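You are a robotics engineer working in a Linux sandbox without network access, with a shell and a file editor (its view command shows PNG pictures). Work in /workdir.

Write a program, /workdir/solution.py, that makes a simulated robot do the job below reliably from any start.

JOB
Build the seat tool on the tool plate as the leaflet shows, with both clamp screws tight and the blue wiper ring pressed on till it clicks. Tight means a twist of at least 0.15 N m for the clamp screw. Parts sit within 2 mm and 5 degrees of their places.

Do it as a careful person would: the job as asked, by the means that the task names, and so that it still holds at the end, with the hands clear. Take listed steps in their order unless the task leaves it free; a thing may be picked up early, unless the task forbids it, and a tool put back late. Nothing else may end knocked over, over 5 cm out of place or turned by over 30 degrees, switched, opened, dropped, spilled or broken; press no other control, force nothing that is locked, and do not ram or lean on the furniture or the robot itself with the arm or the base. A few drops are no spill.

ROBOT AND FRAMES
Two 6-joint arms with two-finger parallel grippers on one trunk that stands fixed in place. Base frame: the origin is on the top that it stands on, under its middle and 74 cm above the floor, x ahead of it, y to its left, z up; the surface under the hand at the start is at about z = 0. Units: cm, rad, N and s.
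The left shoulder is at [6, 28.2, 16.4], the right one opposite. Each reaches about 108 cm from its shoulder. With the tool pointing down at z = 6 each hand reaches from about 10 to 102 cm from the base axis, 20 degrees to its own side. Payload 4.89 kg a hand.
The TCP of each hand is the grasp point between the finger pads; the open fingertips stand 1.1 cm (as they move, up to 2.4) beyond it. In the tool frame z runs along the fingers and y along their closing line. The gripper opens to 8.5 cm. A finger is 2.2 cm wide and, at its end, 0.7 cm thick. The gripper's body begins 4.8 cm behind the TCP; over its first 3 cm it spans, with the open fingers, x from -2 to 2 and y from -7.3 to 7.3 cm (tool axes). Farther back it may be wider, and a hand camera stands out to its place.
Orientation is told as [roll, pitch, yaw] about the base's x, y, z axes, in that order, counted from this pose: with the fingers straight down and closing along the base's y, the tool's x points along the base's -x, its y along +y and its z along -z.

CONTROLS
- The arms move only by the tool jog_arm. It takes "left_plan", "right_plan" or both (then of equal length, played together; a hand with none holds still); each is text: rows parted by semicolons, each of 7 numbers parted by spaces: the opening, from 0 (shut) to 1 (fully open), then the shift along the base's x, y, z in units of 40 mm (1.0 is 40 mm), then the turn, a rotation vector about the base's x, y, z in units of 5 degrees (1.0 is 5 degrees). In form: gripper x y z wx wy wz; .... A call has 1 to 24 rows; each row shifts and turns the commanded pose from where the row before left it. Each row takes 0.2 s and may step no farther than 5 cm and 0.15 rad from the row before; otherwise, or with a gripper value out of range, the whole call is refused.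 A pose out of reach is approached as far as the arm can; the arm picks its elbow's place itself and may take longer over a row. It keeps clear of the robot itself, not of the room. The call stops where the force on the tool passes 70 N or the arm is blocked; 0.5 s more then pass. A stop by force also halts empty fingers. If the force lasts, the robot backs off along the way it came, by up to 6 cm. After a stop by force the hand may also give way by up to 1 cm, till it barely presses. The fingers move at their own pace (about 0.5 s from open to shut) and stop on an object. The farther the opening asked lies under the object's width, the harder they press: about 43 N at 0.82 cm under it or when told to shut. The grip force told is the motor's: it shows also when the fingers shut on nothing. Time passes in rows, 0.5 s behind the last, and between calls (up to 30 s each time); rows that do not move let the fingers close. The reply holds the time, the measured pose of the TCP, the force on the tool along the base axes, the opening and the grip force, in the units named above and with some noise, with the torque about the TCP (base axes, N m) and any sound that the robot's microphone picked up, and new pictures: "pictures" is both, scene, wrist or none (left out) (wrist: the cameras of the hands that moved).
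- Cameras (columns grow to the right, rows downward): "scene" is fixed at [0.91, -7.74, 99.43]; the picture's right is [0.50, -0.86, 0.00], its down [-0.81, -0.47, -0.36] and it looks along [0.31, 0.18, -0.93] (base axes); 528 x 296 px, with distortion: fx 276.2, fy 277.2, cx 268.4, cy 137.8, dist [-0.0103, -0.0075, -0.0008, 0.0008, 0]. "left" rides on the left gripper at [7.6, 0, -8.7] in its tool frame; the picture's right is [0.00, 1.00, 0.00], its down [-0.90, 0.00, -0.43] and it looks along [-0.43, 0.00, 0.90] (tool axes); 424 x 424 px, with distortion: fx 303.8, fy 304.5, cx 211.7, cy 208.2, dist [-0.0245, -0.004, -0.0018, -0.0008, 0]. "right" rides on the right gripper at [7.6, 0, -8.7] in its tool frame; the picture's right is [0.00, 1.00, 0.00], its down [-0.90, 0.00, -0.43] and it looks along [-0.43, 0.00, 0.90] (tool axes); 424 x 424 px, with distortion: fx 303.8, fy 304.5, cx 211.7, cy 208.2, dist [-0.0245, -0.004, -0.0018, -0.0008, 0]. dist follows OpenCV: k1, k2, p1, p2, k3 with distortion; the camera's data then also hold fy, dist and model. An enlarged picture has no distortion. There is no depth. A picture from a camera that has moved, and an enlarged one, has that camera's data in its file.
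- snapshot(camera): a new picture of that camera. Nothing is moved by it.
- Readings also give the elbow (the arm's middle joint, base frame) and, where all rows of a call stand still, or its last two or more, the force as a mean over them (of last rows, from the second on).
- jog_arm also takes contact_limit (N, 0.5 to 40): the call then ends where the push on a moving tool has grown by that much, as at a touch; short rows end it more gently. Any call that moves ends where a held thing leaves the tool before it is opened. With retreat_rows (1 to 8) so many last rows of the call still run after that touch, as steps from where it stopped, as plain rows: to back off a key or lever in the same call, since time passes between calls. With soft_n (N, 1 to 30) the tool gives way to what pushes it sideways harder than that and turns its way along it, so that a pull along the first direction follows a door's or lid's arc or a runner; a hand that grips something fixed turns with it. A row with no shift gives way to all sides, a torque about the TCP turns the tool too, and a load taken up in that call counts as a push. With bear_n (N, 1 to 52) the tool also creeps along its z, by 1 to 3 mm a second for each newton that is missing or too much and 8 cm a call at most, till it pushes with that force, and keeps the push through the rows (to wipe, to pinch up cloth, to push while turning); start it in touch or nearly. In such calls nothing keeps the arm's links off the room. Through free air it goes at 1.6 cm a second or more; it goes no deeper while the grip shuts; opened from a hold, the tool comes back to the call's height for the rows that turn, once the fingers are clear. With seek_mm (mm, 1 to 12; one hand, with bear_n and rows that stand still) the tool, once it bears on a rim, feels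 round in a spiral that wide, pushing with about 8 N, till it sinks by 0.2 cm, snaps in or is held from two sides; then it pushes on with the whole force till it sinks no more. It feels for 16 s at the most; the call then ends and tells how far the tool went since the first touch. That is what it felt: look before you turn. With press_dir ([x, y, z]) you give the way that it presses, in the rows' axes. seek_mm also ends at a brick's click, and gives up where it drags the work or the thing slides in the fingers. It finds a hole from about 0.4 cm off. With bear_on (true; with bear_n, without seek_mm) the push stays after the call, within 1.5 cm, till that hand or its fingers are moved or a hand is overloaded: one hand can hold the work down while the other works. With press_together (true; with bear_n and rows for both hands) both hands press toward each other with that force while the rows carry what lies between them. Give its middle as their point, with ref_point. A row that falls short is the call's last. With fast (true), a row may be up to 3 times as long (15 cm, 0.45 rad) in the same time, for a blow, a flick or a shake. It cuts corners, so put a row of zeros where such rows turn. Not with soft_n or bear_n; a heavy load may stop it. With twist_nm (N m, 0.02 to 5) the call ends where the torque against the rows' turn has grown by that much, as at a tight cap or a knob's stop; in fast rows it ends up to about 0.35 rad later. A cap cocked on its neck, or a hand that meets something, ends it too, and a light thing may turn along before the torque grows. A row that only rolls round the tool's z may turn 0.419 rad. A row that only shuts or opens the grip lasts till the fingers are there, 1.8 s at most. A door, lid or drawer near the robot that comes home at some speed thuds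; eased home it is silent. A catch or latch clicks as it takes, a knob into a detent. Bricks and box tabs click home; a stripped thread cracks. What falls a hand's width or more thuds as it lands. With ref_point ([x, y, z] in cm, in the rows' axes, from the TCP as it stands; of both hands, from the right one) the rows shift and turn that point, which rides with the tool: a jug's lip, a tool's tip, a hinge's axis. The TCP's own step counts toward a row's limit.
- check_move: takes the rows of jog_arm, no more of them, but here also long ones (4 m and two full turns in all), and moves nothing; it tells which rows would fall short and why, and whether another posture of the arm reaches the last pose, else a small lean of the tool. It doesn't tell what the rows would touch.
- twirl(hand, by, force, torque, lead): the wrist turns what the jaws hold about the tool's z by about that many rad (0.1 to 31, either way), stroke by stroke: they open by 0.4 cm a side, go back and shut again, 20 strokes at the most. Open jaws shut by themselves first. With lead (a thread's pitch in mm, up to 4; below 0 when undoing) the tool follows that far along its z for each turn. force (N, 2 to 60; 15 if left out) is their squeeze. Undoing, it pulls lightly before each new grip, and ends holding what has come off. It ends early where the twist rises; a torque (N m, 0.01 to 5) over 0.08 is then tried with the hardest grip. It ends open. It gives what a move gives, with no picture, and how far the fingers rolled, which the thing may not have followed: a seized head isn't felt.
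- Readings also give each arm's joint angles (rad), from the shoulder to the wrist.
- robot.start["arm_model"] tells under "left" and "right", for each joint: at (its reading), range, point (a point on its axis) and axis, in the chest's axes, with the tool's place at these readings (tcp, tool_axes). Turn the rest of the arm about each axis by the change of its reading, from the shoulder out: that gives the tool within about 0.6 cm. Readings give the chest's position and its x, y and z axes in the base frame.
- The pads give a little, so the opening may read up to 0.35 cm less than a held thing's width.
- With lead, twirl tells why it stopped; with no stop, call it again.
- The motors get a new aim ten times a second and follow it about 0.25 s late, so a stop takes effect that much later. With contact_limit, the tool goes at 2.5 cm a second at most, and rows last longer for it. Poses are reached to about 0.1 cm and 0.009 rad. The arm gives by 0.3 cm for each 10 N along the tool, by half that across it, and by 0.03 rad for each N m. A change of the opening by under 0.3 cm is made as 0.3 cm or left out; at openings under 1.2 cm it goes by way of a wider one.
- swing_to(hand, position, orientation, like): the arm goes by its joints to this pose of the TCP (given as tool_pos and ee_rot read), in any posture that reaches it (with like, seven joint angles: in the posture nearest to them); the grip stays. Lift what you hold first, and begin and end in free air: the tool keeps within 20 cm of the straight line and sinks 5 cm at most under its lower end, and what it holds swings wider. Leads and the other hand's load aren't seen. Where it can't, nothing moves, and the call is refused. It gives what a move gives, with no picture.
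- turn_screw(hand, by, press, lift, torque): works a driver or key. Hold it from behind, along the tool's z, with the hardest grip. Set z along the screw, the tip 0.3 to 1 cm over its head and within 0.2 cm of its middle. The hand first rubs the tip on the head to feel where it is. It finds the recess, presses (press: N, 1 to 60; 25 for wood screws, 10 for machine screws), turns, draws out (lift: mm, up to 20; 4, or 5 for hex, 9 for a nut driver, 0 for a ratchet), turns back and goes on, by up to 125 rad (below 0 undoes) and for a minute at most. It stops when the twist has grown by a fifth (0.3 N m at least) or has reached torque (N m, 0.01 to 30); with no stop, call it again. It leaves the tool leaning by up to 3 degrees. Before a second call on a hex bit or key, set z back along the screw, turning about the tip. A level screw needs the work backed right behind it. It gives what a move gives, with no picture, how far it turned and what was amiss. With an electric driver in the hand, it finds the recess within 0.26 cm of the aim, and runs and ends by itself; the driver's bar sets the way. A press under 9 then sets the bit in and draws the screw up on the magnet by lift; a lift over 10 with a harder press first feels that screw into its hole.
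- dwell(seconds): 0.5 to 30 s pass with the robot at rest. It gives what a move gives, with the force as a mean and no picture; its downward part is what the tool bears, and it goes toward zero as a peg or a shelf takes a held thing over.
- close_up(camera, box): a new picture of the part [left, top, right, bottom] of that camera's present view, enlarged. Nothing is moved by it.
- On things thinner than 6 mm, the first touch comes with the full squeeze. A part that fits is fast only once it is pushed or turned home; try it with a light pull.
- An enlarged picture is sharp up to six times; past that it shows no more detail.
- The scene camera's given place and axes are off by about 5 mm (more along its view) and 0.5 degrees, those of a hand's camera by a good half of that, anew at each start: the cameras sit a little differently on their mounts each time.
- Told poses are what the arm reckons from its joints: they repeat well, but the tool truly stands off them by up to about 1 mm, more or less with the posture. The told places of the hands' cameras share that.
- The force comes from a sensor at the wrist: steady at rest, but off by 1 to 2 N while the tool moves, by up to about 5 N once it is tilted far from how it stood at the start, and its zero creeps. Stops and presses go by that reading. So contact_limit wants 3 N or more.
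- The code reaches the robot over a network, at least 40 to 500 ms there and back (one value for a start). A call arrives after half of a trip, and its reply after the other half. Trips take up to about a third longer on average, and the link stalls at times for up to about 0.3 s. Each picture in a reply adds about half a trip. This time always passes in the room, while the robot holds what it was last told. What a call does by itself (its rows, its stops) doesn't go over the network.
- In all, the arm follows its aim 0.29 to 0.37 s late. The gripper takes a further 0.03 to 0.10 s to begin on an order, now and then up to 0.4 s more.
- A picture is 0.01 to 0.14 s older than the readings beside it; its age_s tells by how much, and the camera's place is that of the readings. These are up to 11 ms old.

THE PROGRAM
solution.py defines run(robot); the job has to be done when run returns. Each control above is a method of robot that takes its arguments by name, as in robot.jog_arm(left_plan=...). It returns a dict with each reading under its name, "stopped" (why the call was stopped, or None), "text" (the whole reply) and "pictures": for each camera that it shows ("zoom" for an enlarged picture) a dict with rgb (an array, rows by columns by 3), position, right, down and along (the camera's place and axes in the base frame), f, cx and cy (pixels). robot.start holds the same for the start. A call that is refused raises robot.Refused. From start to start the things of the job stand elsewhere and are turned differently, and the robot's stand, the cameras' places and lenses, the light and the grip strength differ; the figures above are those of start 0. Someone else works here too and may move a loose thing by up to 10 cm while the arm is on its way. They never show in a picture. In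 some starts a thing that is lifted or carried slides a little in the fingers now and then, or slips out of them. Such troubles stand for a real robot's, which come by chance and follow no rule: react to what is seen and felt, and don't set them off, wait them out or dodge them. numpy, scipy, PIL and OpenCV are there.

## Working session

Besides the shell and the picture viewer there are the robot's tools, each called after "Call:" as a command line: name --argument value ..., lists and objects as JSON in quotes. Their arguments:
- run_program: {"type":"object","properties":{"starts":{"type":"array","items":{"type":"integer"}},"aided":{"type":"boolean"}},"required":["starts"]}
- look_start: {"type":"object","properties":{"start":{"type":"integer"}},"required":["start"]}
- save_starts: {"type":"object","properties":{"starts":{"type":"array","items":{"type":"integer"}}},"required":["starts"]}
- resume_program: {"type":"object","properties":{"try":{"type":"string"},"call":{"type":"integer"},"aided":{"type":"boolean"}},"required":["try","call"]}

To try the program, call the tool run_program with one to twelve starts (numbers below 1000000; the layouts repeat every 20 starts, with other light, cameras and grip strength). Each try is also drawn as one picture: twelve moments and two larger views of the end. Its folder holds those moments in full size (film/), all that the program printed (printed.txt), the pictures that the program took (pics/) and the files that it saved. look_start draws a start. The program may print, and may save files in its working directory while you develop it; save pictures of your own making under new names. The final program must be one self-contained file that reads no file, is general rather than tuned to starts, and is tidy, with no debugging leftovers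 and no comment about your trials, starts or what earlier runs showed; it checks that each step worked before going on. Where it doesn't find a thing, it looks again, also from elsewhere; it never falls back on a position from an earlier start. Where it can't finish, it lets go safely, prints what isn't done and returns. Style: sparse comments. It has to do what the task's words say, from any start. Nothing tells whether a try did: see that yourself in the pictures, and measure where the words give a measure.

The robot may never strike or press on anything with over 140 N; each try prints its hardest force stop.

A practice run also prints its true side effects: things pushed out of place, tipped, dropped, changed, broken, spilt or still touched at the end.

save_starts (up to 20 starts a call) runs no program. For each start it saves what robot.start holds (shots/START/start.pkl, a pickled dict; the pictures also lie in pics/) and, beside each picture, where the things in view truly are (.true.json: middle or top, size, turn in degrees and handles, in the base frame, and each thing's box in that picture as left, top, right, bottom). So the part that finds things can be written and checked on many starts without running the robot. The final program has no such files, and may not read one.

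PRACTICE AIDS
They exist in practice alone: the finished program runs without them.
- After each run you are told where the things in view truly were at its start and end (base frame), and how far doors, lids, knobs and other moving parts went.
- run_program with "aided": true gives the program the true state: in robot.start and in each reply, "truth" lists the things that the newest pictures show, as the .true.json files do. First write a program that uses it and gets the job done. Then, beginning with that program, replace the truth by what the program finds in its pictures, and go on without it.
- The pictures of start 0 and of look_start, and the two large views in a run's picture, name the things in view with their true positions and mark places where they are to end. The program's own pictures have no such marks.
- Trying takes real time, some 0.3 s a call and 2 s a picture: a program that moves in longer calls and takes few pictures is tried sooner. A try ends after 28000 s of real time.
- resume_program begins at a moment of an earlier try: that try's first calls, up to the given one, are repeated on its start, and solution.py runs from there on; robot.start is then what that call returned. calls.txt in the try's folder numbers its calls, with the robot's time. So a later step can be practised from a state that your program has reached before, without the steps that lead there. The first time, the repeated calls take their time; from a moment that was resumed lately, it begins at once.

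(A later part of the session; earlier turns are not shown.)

```bash
cd /workdir; cat dev/motion.py; cat dev/debug.py
```

```text
# ---------------------------------------------------------------- arms

class Trouble(Exception):
    """A step that did not work."""


OPEN = 8.5
STILL = [(np.zeros(3), np.zeros(3))]


def fingertip(gap):
    """How far the fingertips stand beyond the TCP at this opening."""
    return 1.1 + math.sqrt(5.75 ** 2 - (3.7 - (OPEN - gap) / 2) ** 2) - 4.4


def aimed(yaw, pitch=0.0):
    return Rotation.from_euler("yz", [pitch, yaw]).as_matrix()


def finger_boxes(gap):
    """Pads, links and knuckles as boxes (low corner, high corner) in the hand's frame."""
    y, z = gap / 2, -fingertip(gap)
    boxes = np.array([[(-1.1, y, z), (1.1, y + 0.75, z + 3.8)],
                      [(-1.0, y + 0.7, z + 1.5), (1.0, y + 1.8, z + 4.0)],
                      [(-1.5, y + 0.7, z + 4.0), (1.5, y + 2.6, 4.8)]])
    return np.concatenate([boxes, np.sort(boxes * [1, -1, 1], axis=1)])


def hand_boxes(gap):
    y = 5.2 + gap / 4
    return np.concatenate([finger_boxes(gap), [[(-2, -y, 4.8), (2, y, 8)], [(-4, -4.5, 7.8), (4, 4.5, 30)],
                                               [(-10.5, -2.5, 6.5), (0, 2.5, 12)]]])


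def box_corners(box):
    return np.array([[box[i, 0], box[j, 1], box[k, 2]] for i, j, k in np.ndindex(2, 2, 2)])


def room(hand, boxes, points):
    """The least distance from the points to the boxes, which ride with the hand."""
    local = hand.inverse()(points)[:, None]
    return np.linalg.norm(np.maximum(np.maximum(boxes[:, 0] - local, local - boxes[:, 1]), 0), axis=2).min()


class Arm:
    """One arm. Its pose is unturned with the fingers down, closing along y, the camera towards -x."""

    def __init__(self, robot, side):
        self.robot, self.side = robot, side
        self.sign = 1 if side == "left" else -1
        self.base = np.array(robot.start["arm_model"][side]["point"][0][:2])
        self.reply, self.opening, self.sounds = robot.start, OPEN, []
        self.lens = robot.start["pictures"][side]
        self.mount = Pose()
        self.rig = self.pose.inverse() @ View(self.lens, self.mount).told
        self.load, self.grip = None, None

    def reading(self, name):
        return self.reply[f"{self.side}_{name}"]

    @property
    def pose(self):
        return Pose(self.reading("tool_pos"), Rotation.from_euler("xyz", self.reading("ee_rot")).as_matrix())

    @property
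    def gap(self):
        return self.reading("finger_gap")

    @property
    def force(self):
        return np.array(self.reading("wrist_force"))

    def facing(self, point):
        """The yaw at which the wrist is in the middle of its range, with the hand over point."""
        out = np.asarray(point)[:2] - self.base
        return math.atan2(out[1], out[0]) + self.sign * math.asin(min(1.0, 13.3 / np.linalg.norm(out)))

    def plan(self, rows):
        return {f"{self.side}_plan": ";".join(
            " ".join(f"{v:.5f}" for v in (self.opening / OPEN, *shift / 4, *np.degrees(spin) / 5))
            for shift, spin in rows)}

    def between(self, start, goal, step, spin):
        """Poses from start to goal that turn the way that the wrist has room for."""
        yaws = [self.facing(pose.p) + wrap(pose.yaw - self.facing(pose.p)) for pose in (start, goal)]
        first, last = (turn(-UP * pose.yaw) @ pose.R for pose in (start, goal))
        lean = rotvec(last @ first.T)
        angle = abs(yaws[1] - yaws[0]) + np.linalg.norm(lean)
        n = max(1, math.ceil(np.linalg.norm(goal.p - start.p) / step), math.ceil(angle / spin))
        return [Pose(start.p + t * (goal.p - start.p),
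                     turn(UP * (yaws[0] + t * (yaws[1] - yaws[0]))) @ turn(t * lean) @ first)
                for t in np.linspace(0, 1, n + 1)]

    def rows(self, goals, step, spin=0.14):
        legs = [self.between(a, b, step, spin) for a, b in zip([self.pose] + goals, goals)]
        return [(b.p - a.p, rotvec(b.R @ a.R.T)) for leg in legs for a, b in zip(leg, leg[1:])]

    def jog(self, rows, **options):
        """Plays the rows and tells whether all of them ran."""
        for first in range(0, len(rows), 24):
            self.reply = self.robot.jog_arm(**self.plan(rows[first:first + 24]), **options)
            self.sounds += [line for line in self.reply["text"].split("\n") if line.startswith("heard")]
            if self.reply["stopped"] or "out of reach" in self.reply["text"]:
                return False
        return True

    def grip_gave(self):
        """Whether the last call ended only because the squeeze fell off."""
        if "left the tool" not in (self.reply["stopped"] or ""):
            return False
        self.jog(STILL)
        self.check_load()
        return True

    def check_load(self):
        if self.load and not self.load.held_at(self.gap, self.reading("grasp_force")):
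            raise Trouble(f"the {self.load.name} is not in the fingers")

    def way(self, goal, height):
        """Up to height, across, and down to goal."""
        over = [pose.shifted(UP * max(0.0, height - pose.p[2])) for pose in (self.pose, goal)]
        return [pose for pose, end in zip(over, (self.pose, goal)) if pose.p[2] > end.p[2]] + [goal]

    def move(self, goal, height=0.0, step=3.0):
        for _ in range(4):
            if self.jog(self.rows(self.way(goal, height), step) + STILL):
                return self.check_load()
            if not self.grip_gave():
                break
        raise Trouble(f"the {self.side} arm could not move as planned")

    def settle(self, goal, point=(0, 0, 0), within=0.035):
        """Brings the hand to goal as nearly as the joints allow, judged at a point that rides with it."""
        for _ in range(5):
            off = goal(point) - self.pose(point)
            if np.linalg.norm(off * [1, 1, 0.4]) < within and abs(wrap(goal.yaw - self.pose.yaw)) < 0.006:
                break
            self.move(goal)

    def feel(self, goal, limit, step=0.5):
        """Moves gently towards goal and tells whether it got there without a touch."""
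        for _ in range(4):
            if self.jog(self.rows([goal], step), contact_limit=limit):
                return True
            if not self.grip_gave():
                break
        return False

    def can(self, rows):
        return len(rows) <= 24 and "every row is in reach" in self.robot.check_move(**self.plan(rows))["text"]

    def reaches(self, *goals):
        return self.can(self.rows(list(goals), 15.0, 0.8))

    def fingers(self, opening):
        self.opening = min(OPEN, opening)
        self.jog(STILL * 2)

    def look(self, point, half, past_load=True):
        """An enlarged picture of what lies within half of point."""
        hand = self.pose
        local = (hand @ self.rig @ self.mount).inverse()(point)
        size = self.lens["rgb"].shape[0]
        side = int(np.clip(2 * half * self.lens["f"] / local[2], size / 6, size))
        middle = local[:2] / local[2] * self.lens["f"] + [self.lens["cx"], self.lens["cy"]]
        left, top = (int(np.clip(v - side / 2, 0, size - side)) for v in middle)
        reply = self.robot.close_up(camera=self.side, box=[left, top, left + side, top + side])
        view = View(reply["pictures"]["zoom"], self.mount)
        for box in finger_boxes(self.gap - 0.1):
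            view.cover(hand(box_corners(box)))
        if self.load and past_load:
            view.cover((hand @ self.grip)(self.load.shape.corners()))
        return view

    def rise(self, height=40.0):
        self.move(self.pose.shifted(UP * max(0.0, height - self.pose.p[2])))

    def stand_by(self):
        if self.pose.p[2] > 50:
            self.move(Pose([30, self.sign * 22, 60], yaw=-0.3 * self.sign))
        self.move(Pose([36, self.sign * 25, 40], yaw=-0.5 * self.sign), 40)

    def park(self):
        """Folds the arm up high, its shoulder turned away from the trays."""
        self.move(Pose([30, self.sign * 22, 60], yaw=-0.3 * self.sign))
        self.move(Pose([17, self.sign * 17, 66], aimed(-0.3 * self.sign, 0.2)))


def over(point, yaw, height, ahead):
    """The hand's pose at a height, that far ahead of point; at 7.6 the camera is right over it."""
    R = aimed(yaw)
    return Pose(np.r_[point[:2], height] + ahead * R[:, 0], R)


def calibrate(sightings):
    """The camera's mount and the plate's pose, from the plate as seen from several sides."""
    marks = np.array([[x, y, PLATE.height] for x in (-7, 0, 7) for y in (-4.5, 4.5)])
    seen = [view.project(pose(marks)) for view, pose in sightings]
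    first = sightings[0][1]

    def solved(x):
        return Pose(x[:3], turn(x[3:6])), Pose(x[6:9], yaw=x[9])

    def misses(x):
        mount, plate = solved(x)
        off = [(view.project(plate(marks), view.told @ mount) - pixels).ravel() / view.scale(plate.p)
               for (view, _), pixels in zip(sightings, seen)]
        return np.concatenate([np.concatenate(off) / 0.03, x[:3] / 0.4, x[3:6] / 0.008, x[8:9] / 0.04])
    result = least_squares(misses, np.r_[np.zeros(6), first.p[:2], 0, first.yaw], x_scale="jac")
    return (*solved(result.x), 0.03 * abs(result.fun[:-7]).max())


# ================= practice only
import sys, time, pickle, os, functools
_N=[0]; _VERB=[1]; _T={}; _SPY=[None]; _OV=[1]
def fmt(p): return '[%.2f %.2f %.2f y%.1f t%.1f]'%(*p.p,math.degrees(p.yaw),math.degrees(p.tilt))
def _f(x):
    if isinstance(x,Pose): return fmt(x)
    if isinstance(x,float): return '%.2f'%x
    if isinstance(x,np.ndarray): return str(np.round(x,2))
    if isinstance(x,Thing): return x.name
    if isinstance(x,Arm): return x.side
    if isinstance(x,(tuple,list)): return '('+' '.join(_f(y) for y in x)+')'
    return str(x)
def say(*a): print(*[_f(x) for x in a],flush=True)
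def extra(r): return ' | '.join(l for l in r['text'].split('\n') if not l.startswith(('left_','right_','chest','time:')) and 'joints allow' not in l)
def show(view,shape,pose,tag):
    if not _OV[0]: return
    I=(255*(view.rgb/255.)**0.8).astype(np.uint8); I[view.free==0]=I[view.free==0]*.7
    if pose is not None:
        for u in view.outline(shape,pose)[1]:
            if abs(u).max()<2000: cv2.circle(I,tuple(int(v) for v in np.round(u*16)),10,(255,0,255),-1,cv2.LINE_AA,4)
    cv2.putText(I,'%d %s'%(_N[0],tag),(4,14),0,.45,(0,255,0))
    os.makedirs('ov',exist_ok=True); cv2.imwrite('ov/%03d.png'%_N[0],I[...,::-1]); _N[0]+=1
class Spy:
    def __init__(s,r): s._r=r; s.start=r.start; s.Refused=r.Refused; s.n=0; s.t=0; s.truth=[]; _SPY[0]=s
    def __getattr__(s,name):
        def f(**k):
            r=getattr(s._r,name)(**k); s.n+=1; s.t=r.get('time',s.t)
            if r.get('truth'): s.truth=r['truth']
            if name not in('close_up','snapshot','check_move'):
                h='left' if 'left_plan' in k or k.get('hand')=='left' else 'right'
                opt={a:b for a,b in k.items() if not a.endswith('_plan') and a!='hand'}
                e=extra(r)
                if _VERB[0] and (e or r['stopped'] or (opt and _VERB[0]>1)) or 'heard' in e:
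                    print('      #%d t%.0f'%(s.n,r['time']),*['%s=%s'%o for o in opt.items()],r[h+'_tool_pos'],'F',r[h+'_wrist_force'],'Mz',r[h+'_moment'][2],'gap',r[h+'_finger_gap'],r[h+'_grasp_force'],(e or r['stopped'] or '').replace('the force on the tool changed by as much as was asked','touch').split('; the commanded')[0][:300],'THUD' if 'thud' in e else '',flush=True)
            return r
        return f
def truth_near(shape,pose):
    c=pose([0,0,shape.height/2]); best=None
    for t in _SPY[0].truth:
        d=np.array(t['centre'])-c
        if abs(t['size'][2]-shape.height)<.25 and (best is None or np.linalg.norm(d)<np.linalg.norm(best[0])): best=d,t
    return '' if best is None else 'true-est %s tilt %s'%(np.round(best[0],2),best[1]['tilt'])
_CTX=['']; _bf=best_fit
def best_fit(view,shape,guesses,spread,reach=4.0):
    t=time.process_time(); m,p=_bf(view,shape,guesses,spread,reach)
    say('    ov%d %s'%(_N[0],_CTX[-1]),'m',m,p,truth_near(shape,p)); show(view,shape,p,'%s %.2f'%(_CTX[-1],m)); return m,p
_cal=calibrate
def calibrate(s):
    r=_cal(s); say('    mount',r[0].p,rotvec(r[0].R)*1000,r[1],r[2]); return r
def _wrap(name,loud):
    g=getattr(Job,name)
    def f(self,*a,**k):
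        _CTX.append(name)
        if loud: say('#%d t%.0f'%(_SPY[0].n,_SPY[0].t),name,*a); _keep(self)
        try: r=g(self,*a,**k)
        except Trouble as e:
            if not getattr(e,'told',0): e.told=1; say('  !! #%d'%_SPY[0].n,name,e)
            raise
        finally: _CTX.pop()
        if name=='check_grip': say('    grip',self.arm.grip,np.degrees(self.arm.grip.axis[:2]),self.arm.gap)
        if name in('measure_screws','turn_screw','seated'): say('   ',name,'->',r)
        if name=='choose_grasp': say('    grasp',Pose(R=r))
        return r
    setattr(Job,name,f)
def _keep(job):
    os.makedirs('st',exist_ok=True)
    P=lambda p: None if p is None else (p.p,p.R); ix=lambda t: None if t is None else job.things.index(t)
    pickle.dump(dict(start=job.left.robot.start,things=[(P(t.place),ix(t.base),t.known,getattr(t,'done',None)) for t in job.things],tight=job.tight,arm=job.arm and job.arm.side,
        arms=[(P(a.mount),a.opening,ix(a.load),P(a.grip)) for a in(job.left,job.right)]),open('st/%d.pkl'%_SPY[0].n,'wb'))
def resumed(robot,run,call):
    import glob
    st=pickle.load(open(glob.glob(f'/workdir/runs/{run}*/st/{call}.pkl')[0],'rb')); s=Spy(robot); s.start=st['start']; job=Job(s)
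    P=lambda p: None if p is None else Pose(*p); T=lambda i: None if i is None else job.things[i]
    for t,(p,b,k,d) in zip(job.things,st['things']): t.place,t.base,t.known,t.done=P(p),T(b),k,d
    s.n=call; r=s.dwell(seconds=.5); job.tight=st['tight']; job.arm=st['arm'] and getattr(job,st['arm'])
    for a,(m,o,l,g) in zip((job.left,job.right),st['arms']): a.mount,a.opening,a.load,a.grip,a.reply=P(m),o,T(l),P(g),r
    return job
for _n in dir(Job):
    if _n in 'take_over install tighten take insert press_wiper turn_screw recover set_down stand_up'.split(): _wrap(_n,1)
    elif _n in 'search learn_mount find check_plate check_grip seated measure_screws choose_grasp offer release reach_screw hunt'.split(): _wrap(_n,0)
_run=run
def run(robot):
    _run(Spy(robot)); say('END #%d t%.0f cpu %.0f'%(_SPY[0].n,_SPY[0].t,time.process_time()))
```

```bash
cd /workdir; cat dev/job.py
```

```text
# ---------------------------------------------------------------- things

class Thing:
    """Something in the room; its place is told in the frame of what it stands on."""

    def __init__(self, name, shape, place, base=None):
        self.name, self.shape, self.place, self.base = name, shape, place, base
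        self.known = base is not None

    @property
    def pose(self):
        return self.base.pose @ self.place if self.base else self.place

    def put(self, pose, base=None):
        self.place, self.base, self.known = base.pose.inverse() @ pose if base else pose, base, True


class Part(Thing):
    """It is held by its width with the fingertips at tips over its foot. Its foot ends at seat on the plate,
    and may first meet something at mouth over that."""

    def __init__(self, name, shape, tray, home, width, tips, seat, mouth, push):
        super().__init__(name, shape, Pose(home), tray)
        self.tray, self.home, self.seat = tray, self.place, Pose(seat)
        self.width, self.tips, self.mouth, self.push = width, tips, mouth, push
        self.soft = shape is WIPER
        self.done = False

    def held_at(self, gap, force):
        return force > 0.5 if self.soft else force > 10 and abs(gap - self.width) < 0.3

    def held_shape(self, gap):
        return Stretched(self.shape, [1, gap / self.width, 1]) if self.soft else self.shape


LEAD = 0.125 / (2 * math.pi)
SEATED = 2.14
TWIST = 0.22
SQUASHED = 3.15


def roll(angle, step=0.41):
    n = math.ceil(abs(angle) / step)
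    return [(np.zeros(3), UP * angle / n)] * n


class Job:
    def __init__(self, robot):
        self.left, self.right = Arm(robot, "left"), Arm(robot, "right")
        self.arm = None
        self.plate = Thing("tool plate", PLATE, Pose([26, 0, 0]))
        dark, light = Thing("bush tray", TRAY, Pose([26, 21, 0])), Thing("mandrel tray", TRAY, Pose([26, -21, 0]))
        self.bush = Part("guide bush", BUSH, dark, (5.2, 3.6, 0.5), 4.0, 2.7, (0, 0, 0.8), 2.0, 12)
        self.clamp = Part("oval clamp", CLAMP, dark, (-2.8, -3.4, 1.3), 5.7, 0.0, (0, 0, 3.3), 2.5, 12)
        self.screws = [Part("clamp screw", SCREW, dark, (5.2, y, 0.5), 1.25, 2.22, (x, 0, 2.77), 1.55, 6)
                       for x, y in ((SCREW_X, -1.2), (-SCREW_X, -4.8))]
        self.wiper = Part("wiper ring", WIPER, light, (-4, -3.4, 0.5), 4.28, 0.1, (0, 0, 5.18), 0.62, 3)
        self.mandrel = Part("seat mandrel", MANDREL, light, (-4, 3.4, 0.5), 3.52, 5.9, (0, 0, 0.6), 5.6, 12)
        self.pin = Part("pilot pin", PIN, light, (4, 3.4, 0.5), 0.7, 3.7, (0, 0, 6.4), 2.0, 6)
        self.ring = Part("setting ring", RING, light, (4, -3.4, 1.2), 3.32, 0.15, (0, 0, 7.58), 5.05, 8)
        self.parts = [self.bush, self.clamp, *self.screws, self.wiper, self.mandrel, self.pin, self.ring]
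        holders = [(dark, -4.4, 4.0, 0.45, 0.8, 4.2), (dark, 5.2, -1.2, 0.53, 0.8, 1.63),
                   (dark, 5.2, -4.8, 0.53, 0.8, 1.63), (dark, -2.8, -3.4, 0, 1.78, 1.5),
                   (light, -4, 3.4, 1.53, 1.8, 1.4), (light, 4, 3.4, 0.84, 1.1, 1.4),
                   (light, 4, -3.4, 0, 1.13, 1.1), (light, -4, -3.4, 0, 1.34, 1.0)]
        self.things = [self.plate, dark, light, *self.parts, Thing("hex key", KEY, Pose([-4.4, 4.0, 0.5]), dark)]
        self.things += [Thing("holder", sleeve(*size), Pose([x, y, 0.5]), tray) for tray, x, y, *size in holders]
        self.tight = False

    def standing(self, but=None):
        return [thing for thing in self.things if thing.known and (thing.base or thing).known
                and thing not in (but, self.arm.load)]

    def obstacles(self, but=None):
        return np.concatenate([thing.pose(thing.shape.corners()) for thing in self.standing(but)] + [[[0, 0, 0]]])

    def laden(self, base):
        """The shape of a tray or the plate with what stands on it."""
        on_it = [thing for thing in self.things if thing.base is base and thing is not self.arm.load]
        return Group([(base.shape, Pose())] + [(thing.shape, thing.place) for thing in on_it],
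                     period=math.pi if base is self.plate else 2 * math.pi)

    def among(self, part, pose):
        """The shape of a part at pose, as far as its neighbours leave it in sight."""
        near = [thing for thing in self.standing(part)
                if np.linalg.norm((thing.pose.p - pose.p)[:2]) < thing.shape.radius + part.shape.radius + 4]
        return Group([(part.shape, Pose())], [(thing.shape, pose.inverse() @ thing.pose) for thing in near],
                     part.shape.period)

    # ------------------------------------------------------------ getting about

    def boxes(self):
        arm = self.arm
        boxes = hand_boxes(arm.opening if arm.load is None else arm.gap)
        if arm.load:
            corners = arm.grip(arm.load.shape.corners())
            boxes = np.concatenate([boxes, [[corners.min(0), corners.max(0)]]])
        return boxes

    def travel(self, goal):
        """Goes to goal by way of a height at which nothing is in the way."""
        arm, points, boxes = self.arm, self.obstacles(), self.boxes()
        height = min(arm.pose.p[2], goal.p[2])
        while height < 30:
            ends = [pose.shifted(UP * max(0.0, height - pose.p[2])) for pose in (arm.pose, goal)]
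            if all(room(pose, boxes, points) > 1.2 for pose in arm.between(*ends, 1.5, 0.2)):
                break
            height += 1.0
        arm.move(goal, height)

    def first_in_reach(self, poses):
        for pose in poses:
            if self.arm.reaches(*self.arm.way(pose, 20)):
                return pose
        raise Trouble(f"the {self.arm.side} arm cannot reach the place")

    def yaws(self, first=None):
        first = -1.5 * self.arm.sign if first is None else first
        return first + self.arm.sign * 0.35 * np.array([0, -1, 1, -2, 2, 3, 4, -3, 5, -4, 6, 7])

    def hover(self, point, height, ahead, yaw=None):
        self.travel(self.first_in_reach(over(point, yaw, height, ahead) for yaw in self.yaws(yaw)))

    # ------------------------------------------------------------ looking

    def search(self, base, reach):
        """Finds a tray or the plate anywhere within reach of where it is thought to be."""
        arm, shape = self.arm, self.laden(base)
        for yaw, ahead in ((1.5, -4), (0.6, -4), (2.4, -4), (1.0, 4)):
            self.hover(base.pose.p, 36, ahead, -yaw * arm.sign)
            view = arm.look(base.pose.p, 0.8 * reach + shape.radius)
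            match, pose = locate(view, shape, base.pose, reach, math.pi, [0.5, 0.5, 0.2, 0, 0, 0.1], 3.0, 10)
            if match > 0.4:
                return base.put(Pose(pose.p * [1, 1, 0], pose.R))
        raise Trouble(f"the {base.name} is not to be seen")

    def take_over(self, arm):
        """Parks the other arm, and learns from the plate how this arm's camera sits."""
        other = self.left if arm is self.right else self.right
        other.stand_by()
        if arm.pose.p[2] < 50:
            arm.stand_by()
        other.park()
        arm.stand_by()
        self.arm = arm
        for _ in range(3):
            self.search(self.plate, 15)
            if self.learn_mount():
                return
        raise Trouble("the views of the plate do not agree")

    def learn_mount(self):
        arm, middle, sightings = self.arm, self.plate.pose([0, 0, PLATE.height]), []
        shape = self.among(self.plate, self.plate.pose)
        for swing, pitch, offset in ((1.1, 0, (0, 0, 18)), (0, 0, (4, 4, 24)), (0, 0.4, (4, 0, 16)),
                                     (-1.1, 0, (0, 0, 18))):
            yaws = self.yaws(arm.facing(middle) - swing * arm.sign)
            self.travel(self.first_in_reach(Pose(middle + aimed(yaw) @ offset, aimed(yaw, pitch)) for yaw in yaws))
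            view = arm.look(middle, 9.5)
            match, pose = locate(view, shape, self.plate.pose, 1.5, 0.06, [0.5, 0.5, 0.5, 0.01, 0.01, 0.05])
            if match < 0.4:
                return False
            sightings.append((view, fit([view], shape, pose, [1, 1, 1, 0.05, 0.05, 0.05])))
        mount, pose, error = calibrate(sightings)
        if error < 0.12:
            arm.mount = mount
            self.plate.put(pose)
        return error < 0.12

    def sight(self, part, near, reach, spread=None):
        """The match and pose of a part within reach of near, from where the hand is."""
        shape = part.shape
        view = self.arm.look(near([0, 0, shape.height / 2]), max(shape.radius, shape.height / 2) + 0.7 * reach + 0.3)
        return locate(view, self.among(part, near), near, reach, 0.1 * reach, spread)

    def check_plate(self, point, height, yaw=None):
        """Looks down on a point of the plate, and finds the plate anew if it has been moved."""
        for _ in range(3):
            self.hover(self.plate.pose(point), height, 6, yaw)
            view = self.arm.look(self.plate.pose(point), 7)
            match, pose = locate(view, self.laden(self.plate), self.plate.pose, 0.8, 0.04, [0.3, 0.3, 0.01, 0, 0, 0.03])
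            if match > 0.45:
                return self.plate.put(pose)
            self.search(self.plate, 13)
        raise Trouble("the plate is not to be seen")

    def check_grip(self):
        """Measures how the part sits in the fingers, where it may have slid."""
        arm, hand = self.arm, self.arm.pose
        shape, near = arm.load.held_shape(arm.gap), hand @ arm.grip
        view = arm.look(near([0, 0, shape.height / 2]), max(shape.radius, shape.height / 2) + 1.0, past_load=False)
        spin = 0.04 * bool(shape.period)
        firm = best_fit(view, shape, [near], [0.1, 0.1, 0.03, 0.01, 0.01, spin], 6.0)
        slid = best_fit(view, shape, scan(view, shape, [near], 1.0, hand.R.T[[0, 2]]), [0.3, 0.3, 0.3, 0.06, 0.06, spin])
        match, pose = slid if slid[0] > firm[0] + 0.06 else firm
        if match < 0.3:
            raise Trouble(f"the {arm.load.name} is not to be seen in the fingers")
        arm.grip = hand.inverse() @ pose

    # ------------------------------------------------------------ taking

    def find(self, part):
        """Brings the camera over a part and measures where it stands."""
        for attempt in range(3):
            if attempt or not part.tray.known:
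                self.search(part.tray, 13)
            self.hover(part.pose.p, 17, 3, -self.arm.sign * (1.5, 1.5, 0.6)[attempt])
            match, pose = self.sight(part, part.pose, 1.2)
            if match > 0.42:
                return part.put(pose, part.base)
        raise Trouble(f"the {part.name} is not to be seen")

    def grasp_pose(self, part, R):
        lean = 1.1 * math.sqrt(max(0.0, 1 - R[2, 2] ** 2))
        return Pose(part.pose([0, 0, part.tips + lean]) + R[:, 2] * fingertip(part.width), R)

    def choose_grasp(self, part):
        """The hand's turn for a part that leaves most room to its neighbours."""
        if part is self.clamp:
            yaws = [part.pose.yaw + half + off for half in (0, math.pi) for off in (-0.21, 0, 0.21)]
        else:
            yaws = np.arange(0, 2 * math.pi, 0.2)
        boxes, points = hand_boxes(part.width + 0.9), self.obstacles(part)
        points = points[points[:, 2] > part.pose.p[2] + part.tips - 0.1]
        points = np.concatenate([points[np.linalg.norm((points - part.pose.p)[:, :2], axis=1) > part.width / 2], [[0, 0, 0]]])
        options = []
        for yaw in yaws:
            for pitch in (0, -0.3, 0.3) if part is self.clamp else (0,):
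                pose = self.grasp_pose(part, aimed(yaw, pitch))
                free = min(room(pose.shifted(UP * z), boxes, points) for z in (0, 2, 4))
                options.append((0.25 * abs(wrap(yaw + 1.5 * self.arm.sign)) + abs(pitch) - min(free, 1.3), pose))
        return self.first_in_reach(pose for _, pose in sorted(options, key=lambda option: option[0])).R

    def take(self, part):
        arm = self.arm
        arm.fingers(OPEN)
        self.find(part)
        R = self.choose_grasp(part)
        arm.opening = part.width + 0.9
        self.travel(self.grasp_pose(part, R).shifted(UP * (part.shape.height - part.tips + 1.3)))
        match, pose = self.sight(part, part.pose, 0.5)
        if match < 0.35:
            raise Trouble(f"the {part.name} is no longer where it was")
        part.put(pose, part.base)
        goal = self.grasp_pose(part, R)
        if not arm.feel(goal, 8) and arm.pose.p[2] > goal.p[2] + 0.25:
            raise Trouble(f"something is in the way of the {part.name}")
        arm.settle(goal)
        arm.fingers(SQUASHED if part.soft else 0)
        arm.load, arm.grip = part, arm.pose.inverse() @ part.pose
        if part.shape.period == 0:
            arm.grip.R = righting(UP, arm.grip.axis)
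        arm.check_load()
        if part.soft:
            # The ring gives as it leaves its boss, and the fingers need time to follow.
            arm.move(goal.shifted(UP * 1.3), step=0.1)
        if not arm.feel(goal.shifted(UP * 2.5), 15):
            raise Trouble(f"the {part.name} does not come off its holder")
        arm.check_load()

    # ------------------------------------------------------------ fitting

    def hand_for(self, part, yaw, height):
        """The hand's pose that holds the part upright at a height over its seat, turned to yaw."""
        return Pose((self.plate.pose @ part.seat)([0, 0, height]), yaw=yaw) @ self.arm.grip.inverse()

    def seat_yaw(self, part):
        """The part's yaw on the plate, as a turn from the plate's own."""
        arm, plate = self.arm, self.plate.pose
        if part is self.clamp or part in self.screws:
            facing = arm.facing(plate.p) - 0.3 * arm.sign
            yaws = sorted(plate.yaw + np.array([0, math.pi]), key=lambda yaw: abs(wrap(yaw - arm.grip.yaw - facing)))
        else:
            yaws = self.yaws()
        for yaw in yaws:
            if arm.reaches(*arm.way(self.hand_for(part, yaw, 0), 20)):
                return yaw - plate.yaw
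        raise Trouble(f"the seat of the {part.name} is out of reach")

    def offer(self, part):
        """Carries the part to just over its seat, and tells its yaw there."""
        arm = self.arm
        above = self.hand_for(part, self.plate.pose.yaw + self.seat_yaw(part), part.mouth + 2.5)
        self.check_plate(part.seat.p, above.p[2], above.yaw)
        self.check_grip()
        yaw = self.plate.pose.yaw + self.seat_yaw(part)
        self.travel(self.hand_for(part, yaw, part.mouth + 1.3))
        self.check_grip()
        arm.settle(self.hand_for(part, yaw, part.mouth + 0.3), arm.grip.p)
        return yaw

    def short_by(self, part):
        return (self.arm.pose @ self.arm.grip).p[2] - (self.plate.pose @ part.seat).p[2]

    def insert(self, part):
        arm = self.arm
        for _ in range(3):
            yaw = self.offer(part)
            arm.feel(self.hand_for(part, yaw, -0.4), part.push, 0.3)
            if self.short_by(part) > 0.4:
                arm.jog(STILL * 3, bear_n=part.push + 2, seek_mm=4, press_dir=[0, 0, -1])
                arm.feel(arm.pose.shifted(-UP * (self.short_by(part) + 0.4)), part.push, 0.3)
            if self.short_by(part) < 0.4:
                return self.release(part)
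            arm.feel(arm.pose.shifted(UP * (part.mouth + 1.3 - self.short_by(part))), 20)
        raise Trouble(f"the {part.name} does not go in")

    def release(self, part, clear=0.9):
        arm = self.arm
        part.put(Pose((self.plate.pose @ part.seat).p, yaw=(arm.pose @ arm.grip).yaw), self.plate)
        arm.load = None
        arm.fingers(part.width + clear)
        arm.move(arm.pose.shifted(UP * (part.shape.height - part.tips + 1.3)))

    def seated(self, part):
        """Whether the camera sees the part at its seat."""
        seat = Pose((self.plate.pose @ part.seat).p, part.pose.R)
        self.arm.opening = OPEN
        self.hover(seat.p, max(11, seat.p[2] + part.shape.height + 4), 1, self.arm.pose.yaw)
        match, pose = self.sight(part, seat, 0.3, [0.04, 0.04, 0.3, 0.02, 0.02, 0.05 * bool(part.shape.period)])
        return match > 0.4 and np.linalg.norm(pose.p - seat.p) < 0.18 and pose.tilt < 0.06

    def press_wiper(self):
        """Lets the squashed ring spring back over the bush's neck, and presses it home."""
        arm, part = self.arm, self.wiper
        yaw = self.offer(part)
        arm.feel(self.hand_for(part, yaw, part.mouth), part.push, 0.1)
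        arm.sounds = []
        for opening in (3.7, 4.2):
            arm.fingers(opening)
        self.release(part)
        arm.fingers(2.8)
        goal = Pose(part.pose([0, 0, WIPER.height + fingertip(2.8)]), arm.pose.R)
        arm.settle(goal.shifted(UP * 0.9))
        arm.feel(goal.shifted(-UP * 1.4), 38, 0.1)
        arm.move(goal.shifted(UP * 1.5))
        if not any("snap" in sound or "click" in sound for sound in arm.sounds):
            raise Trouble("the wiper ring has not clicked")

    def install(self, part):
        self.take(part)
        if part.soft:
            self.press_wiper()
        else:
            self.insert(part)
        if not self.seated(part):
            raise Trouble(f"the {part.name} is not at its seat")
        part.done = True

    # ------------------------------------------------------------ screws

    def measure_screws(self):
        """Looks at the screws from the side, and tells how high their feet stand."""
        arm, plate = self.arm, self.plate.pose
        arm.opening = OPEN
        side = arm.facing(plate.p) + wrap(plate.yaw + math.pi / 2 - arm.facing(plate.p), math.pi)
        self.hover(plate.p, 11, 2, side)
        match, pose = locate(arm.look(plate([0, 0, 4]), 7), self.laden(self.plate), plate, 0.5, 0.03,
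                             [0.2, 0.2, 0.01, 0, 0, 0.03])
        if match < 0.4:
            raise Trouble("the plate is no longer where it was")
        self.plate.put(pose)
        for screw in self.screws:
            near = pose @ Pose(np.r_[screw.seat.p[:2], 2.45])
            guesses = [near.shifted(UP * z) for z in np.arange(-0.4, 0.41, 0.1)]
            match, seen = best_fit(arm.look(near([0, 0, 2.5]), 1.5), self.among(screw, near), guesses,
                                   [0.015, 0.015, 0.2, 0, 0, 0])
            if match < 0.35:
                raise Trouble("a clamp screw is not to be seen in its hole")
            screw.put(seen, self.plate)
        return np.array([screw.place.p[2] for screw in self.screws])

    def reach_screw(self, screw, span):
        """Sets the fingers round a screw's head, and tells how far they can turn it from there."""
        arm = self.arm
        arm.opening = 1.65
        point = screw.pose([0, 0, 2.4 + fingertip(1.25)])
        facing = arm.facing(point)
        for span in span * np.array([1, 0.75, 0.5]):
            for slide in np.array([0, 1, -1]) * (2.7 - span / 2):
                goal = Pose(point, yaw=facing + slide + span / 2)
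                if arm.can(arm.rows(arm.way(goal, 12), 15.0, 0.8) + roll(-span, 0.7)):
                    self.travel(goal.shifted(UP * 2))
                    arm.settle(goal.shifted(UP * 1.0))
                    if not arm.feel(goal, 5):
                        raise Trouble("the fingers do not go round a screw's head")
                    arm.settle(goal)
                    return goal, span
        raise Trouble("a clamp screw is out of reach")

    def turn_screw(self, screw, angle, span, step):
        """Turns a screw in, stroke by stroke, and tells whether its twist rose before that angle was done."""
        arm = self.arm
        goal, span = self.reach_screw(screw, min(span, angle))
        while True:
            stroke = min(span, angle)
            angle -= stroke
            arm.opening = 0
            arm.jog(STILL + roll(-stroke, step) + STILL, twist_nm=TWIST)
            tight = "torque grew" in (arm.reply["stopped"] or "")
            arm.opening = 1.65
            if arm.reply["stopped"] or angle < 0.2:
                break
            goal = goal.shifted(-UP * LEAD * stroke)
            arm.jog(STILL + roll(stroke) + [(goal.p - arm.pose.p, np.zeros(3))] + STILL)
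        arm.fingers(1.65)
        arm.move(arm.pose.shifted(UP * 2), step=1.0)
        return tight

    def tighten(self):
        """Runs both screws down evenly, since one alone would cock the clamp, and then tightens them in turn."""
        heights = self.measure_screws()
        for _ in range(3):
            for screw, height in zip(self.screws, heights):
                if height > SEATED + 0.08:
                    self.turn_screw(screw, (height - SEATED - 0.04) / LEAD, 5.4, 0.41)
            heights = self.measure_screws()
            if heights.max() < SEATED + 0.1:
                break
        else:
            raise Trouble("the clamp screws do not run down")
        order = [self.screws[i] for i in np.argsort(-heights)]
        for screw in order + order[:1]:
            if not self.turn_screw(screw, 10, 2.5, 0.12):
                raise Trouble("a clamp screw does not come tight")
        if abs(self.measure_screws() - SEATED).max() > 0.15:
            raise Trouble("the clamp screws are not evenly down")
        self.tight = True

    # ------------------------------------------------------------ the whole

    def build(self):
        self.left.rise()
        self.right.rise()
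        self.take_over(self.right)
        for part in self.parts[:4]:
            self.install(part)
        self.tighten()
        self.take_over(self.left)
        for part in self.parts[4:]:
            self.install(part)
        self.arm.rise(25)


def run(robot):
    job = Job(robot)
    try:
        job.build()
    except Trouble as trouble:
        print("Not done:", trouble)
```

```bash
cd /workdir; ls; ls dev; ls runs; cat dev/s1.py
```

```text
all_scene.png
dev
pics
runs
shots
solution.py
start0
v.png
v2.png
v3.png
base.py
cal006.pkl
cs006.pkl
debug.py
dims.py
e1.py
e10.py
e11.py
e12.py
e2.py
e3.py
e3lib.py
e4.py
e5.py
e6.py
e7.py
e8.py
e9.py
job.py
meas.py
mk.sh
motion.py
ov.py
prof.py
s1.py
sheet.py
vision.py
vt.py
002_start0
003_start0
004_start0
005_start0
006_start0
007_start0
008_start0
009_start0
010_start0
011_start0
012_start0
013_start0
014_start0
015_start0
016_start0
017_start0
018_start0
019_start0
020_start0
021_start0
022_start0
023_start1
023_start11
023_start15
023_start9
def run(robot):
    job=Job(Spy(robot)); t0=time.time()
    job.left.rise(); job.right.rise(); job.take_over(job.right)
    job.search(job.bush.tray,13); job.search(job.wiper.tray,13)
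    say('END',_SPY[0].n,_SPY[0].t,time.process_time(),t0%10000,time.time()%10000)
```

```bash
cd /workdir; cat dev/ov.py dev/sheet.py; ls runs/023_start1 runs/023_start1/pics runs/023_start1/ov; grep -v "head pan" runs/023_start1/printed.txt | head -40; nproc; free -g
```

```text
import sys,glob; sys.path.insert(0,'/workdir/dev')
import cv2,numpy as np
run,cols,scale=sys.argv[1],int(sys.argv[2]),float(sys.argv[3]); sel=[]
d=sorted(glob.glob(f'/workdir/runs/{run}*'))[0]
for a in sys.argv[4:]:
    lo,hi=a.split('-') if '-' in a else (a,a); sel+=[f'{d}/ov/{i:03d}.png' for i in range(int(lo),int(hi)+1)]
ims=[cv2.resize(i,None,fx=scale,fy=scale,interpolation=cv2.INTER_AREA) for i in map(cv2.imread,[f for f in sel if glob.glob(f)])]
h,w=ims[0].shape[:2]; W=np.zeros((h*((len(ims)+cols-1)//cols),w*cols,3),np.uint8)
for k,i in enumerate(ims): W[h*(k//cols):h*(k//cols+1),w*(k%cols):w*(k%cols+1)]=i
cv2.imwrite('/workdir/v.png',W)
import sys,glob
from PIL import Image,ImageDraw
def sheet(files,cols,out='v.png',size=None):
    ims=[Image.open(f).convert('RGB') for f in files]
    w=size or max(i.width for i in ims); h=size or max(i.height for i in ims)
    W=Image.new('RGB',(w*cols,h*((len(ims)+cols-1)//cols)))
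    for k,(i,f) in enumerate(zip(ims,files)):
        if size: i.thumbnail((w,h))
        ImageDraw.Draw(i).text((3,3),f.split('/')[-1][:-4],fill=(255,0,255))
        W.paste(i,(w*(k%cols),h*(k//cols)))
    W.save(out)
if __name__=='__main__':
    out,cols,run=sys.argv[1],int(sys.argv[2]),sys.argv[3]
    fs=sorted(glob.glob(f'runs/{run}*/pics/*.png'))
    sel=[]
    for a in sys.argv[4:]:
        lo,hi=(a.split('-')+[a])[:2] if '-' in a else (a,a)
        sel+=[f for f in fs if int(lo)<=int(f.split('/')[-1].split('_')[0])<=int(hi)]
    sheet(sel,cols,out)
runs/023_start1:
calls.txt
film
film.png
ov
pics
printed.txt
solution.py
st

runs/023_start1/ov:
000.png
001.png
002.png
003.png
004.png
005.png
006.png

runs/023_start1/pics:
000_left.json
000_left.png
000_right.json
000_right.png
000_scene.json
000_scene.png
013_zoom.json
013_zoom.png
017_zoom.json
017_zoom.png
021_zoom.json
021_zoom.png
024_zoom.json
024_zoom.png
028_zoom.json
028_zoom.png
031_zoom.json
031_zoom.png
035_zoom.json
035_zoom.png
#2 t4 take_over right
    ov0 search m 0.87 [17.64 7.91 0.19 y-11.1 t0.0] true-est [-0.14  0.29 -0.19] tilt 0
    ov1 learn_mount m 0.84 [17.71 8.03 0.19 y-11.1 t0.1] true-est [-0.21  0.17 -0.19] tilt 0
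    ov2 learn_mount m 0.87 [17.50 7.94 0.22 y-11.1 t0.0] true-est [ 0.    0.26 -0.22] tilt 0
    ov3 learn_mount m 0.87 [17.55 8.01 0.24 y-11.1 t0.1] true-est [-0.05  0.19 -0.24] tilt 0
    ov4 learn_mount m 0.88 [17.33 8.08 0.20 y-11.1 t0.1] true-est [ 0.17  0.12 -0.2 ] tilt 0
    mount [0.08 0.11 0.26] [ 0.3  -0.16 -0.77] [17.54 8.15 0.00 y-11.0 t0.0] 0.01
    ov5 search m 0.60 [24.46 27.81 -0.11 y-86.7 t0.0] 
    ov6 search m 0.62 [25.40 -15.15 -0.05 y-78.2 t0.0] 
END 28 81.70 127.48 9561.58 9861.25
2
               total        used        free      shared  buff/cache   available
Mem:               3           0           3           0           0           3
Swap:              0           0           0
```

View /workdir/start0/pics/000_scene.png

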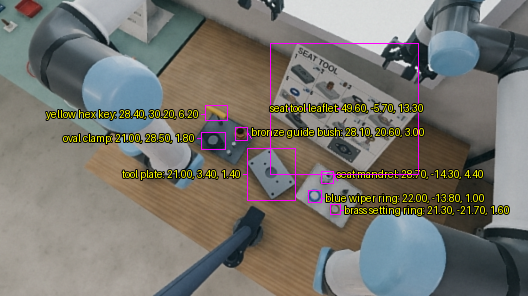

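```bash
cd /workdir; python dev/ov.py 023_start1/ 4 0.9 0-6 2>&1 || python dev/ov.py 023_start1 4 0.9 0-6; cat runs/023_start1/pics/031_zoom.json; cat runs/023_start1/calls.txt | cut -c1-200 | head -40
```

```text
Traceback (most recent call last):
  File "/workdir/dev/ov.py", line 8, in <module>
    h,w=ims[0].shape[:2]; W=np.zeros((h*((len(ims)+cols-1)//cols),w*cols,3),np.uint8)
        ~~~^^^
IndexError: list index out of range
{"position": [25.15, 9.25, 44.65], "right": [-0.9972, 0.0743, 0.0018], "down": [0.0678, 0.8996, 0.4316], "along": [0.0304, 0.4305, -0.902], "f": 424.7, "cx": 213.9, "cy": 296.1, "age_s": 0.112}1 2.0 s jog_arm
2 3.6 s jog_arm
3 6.9 s jog_arm
4 9.7 s jog_arm
5 12.5 s jog_arm
6 14.7 s jog_arm
7 16.2 s jog_arm
8 16.4 s check_move
9 19.0 s jog_arm
10 19.2 s close_up
11 30.6 s check_move
12 33.1 s jog_arm
13 33.3 s close_up
14 33.9 s check_move
15 36.5 s jog_arm
16 36.8 s close_up
17 37.4 s check_move
18 39.0 s jog_arm
19 39.2 s close_up
20 39.9 s check_move
21 43.1 s jog_arm
22 43.4 s close_up
23 44.0 s check_move
24 47.3 s jog_arm
25 47.5 s close_up
26 77.8 s check_move
27 81.7 s jog_arm
28 82.0 s close_up
```

```bash
cd /workdir; sed -i "s#d=sorted(glob.glob(f'/workdir/runs/{run}\*'))\[0\]#d=(glob.glob(f'/workdir/runs/{run}') or sorted(glob.glob(f'/workdir/runs/{run}*')))[0]#" dev/ov.py; python dev/ov.py 023_start1 4 0.9 0-6; ls shots | head -30; ls shots/1 shots/1/pics
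```

```text
0
1
10
11
12
13
14
15
16
17
18
19
2
3
4
5
6
7
8
9
shots/1:
pics
start.pkl

shots/1/pics:
000_left.json
000_left.png
000_left.true.json
000_right.json
000_right.png
000_right.true.json
000_scene.json
000_scene.png
000_scene.true.json
```

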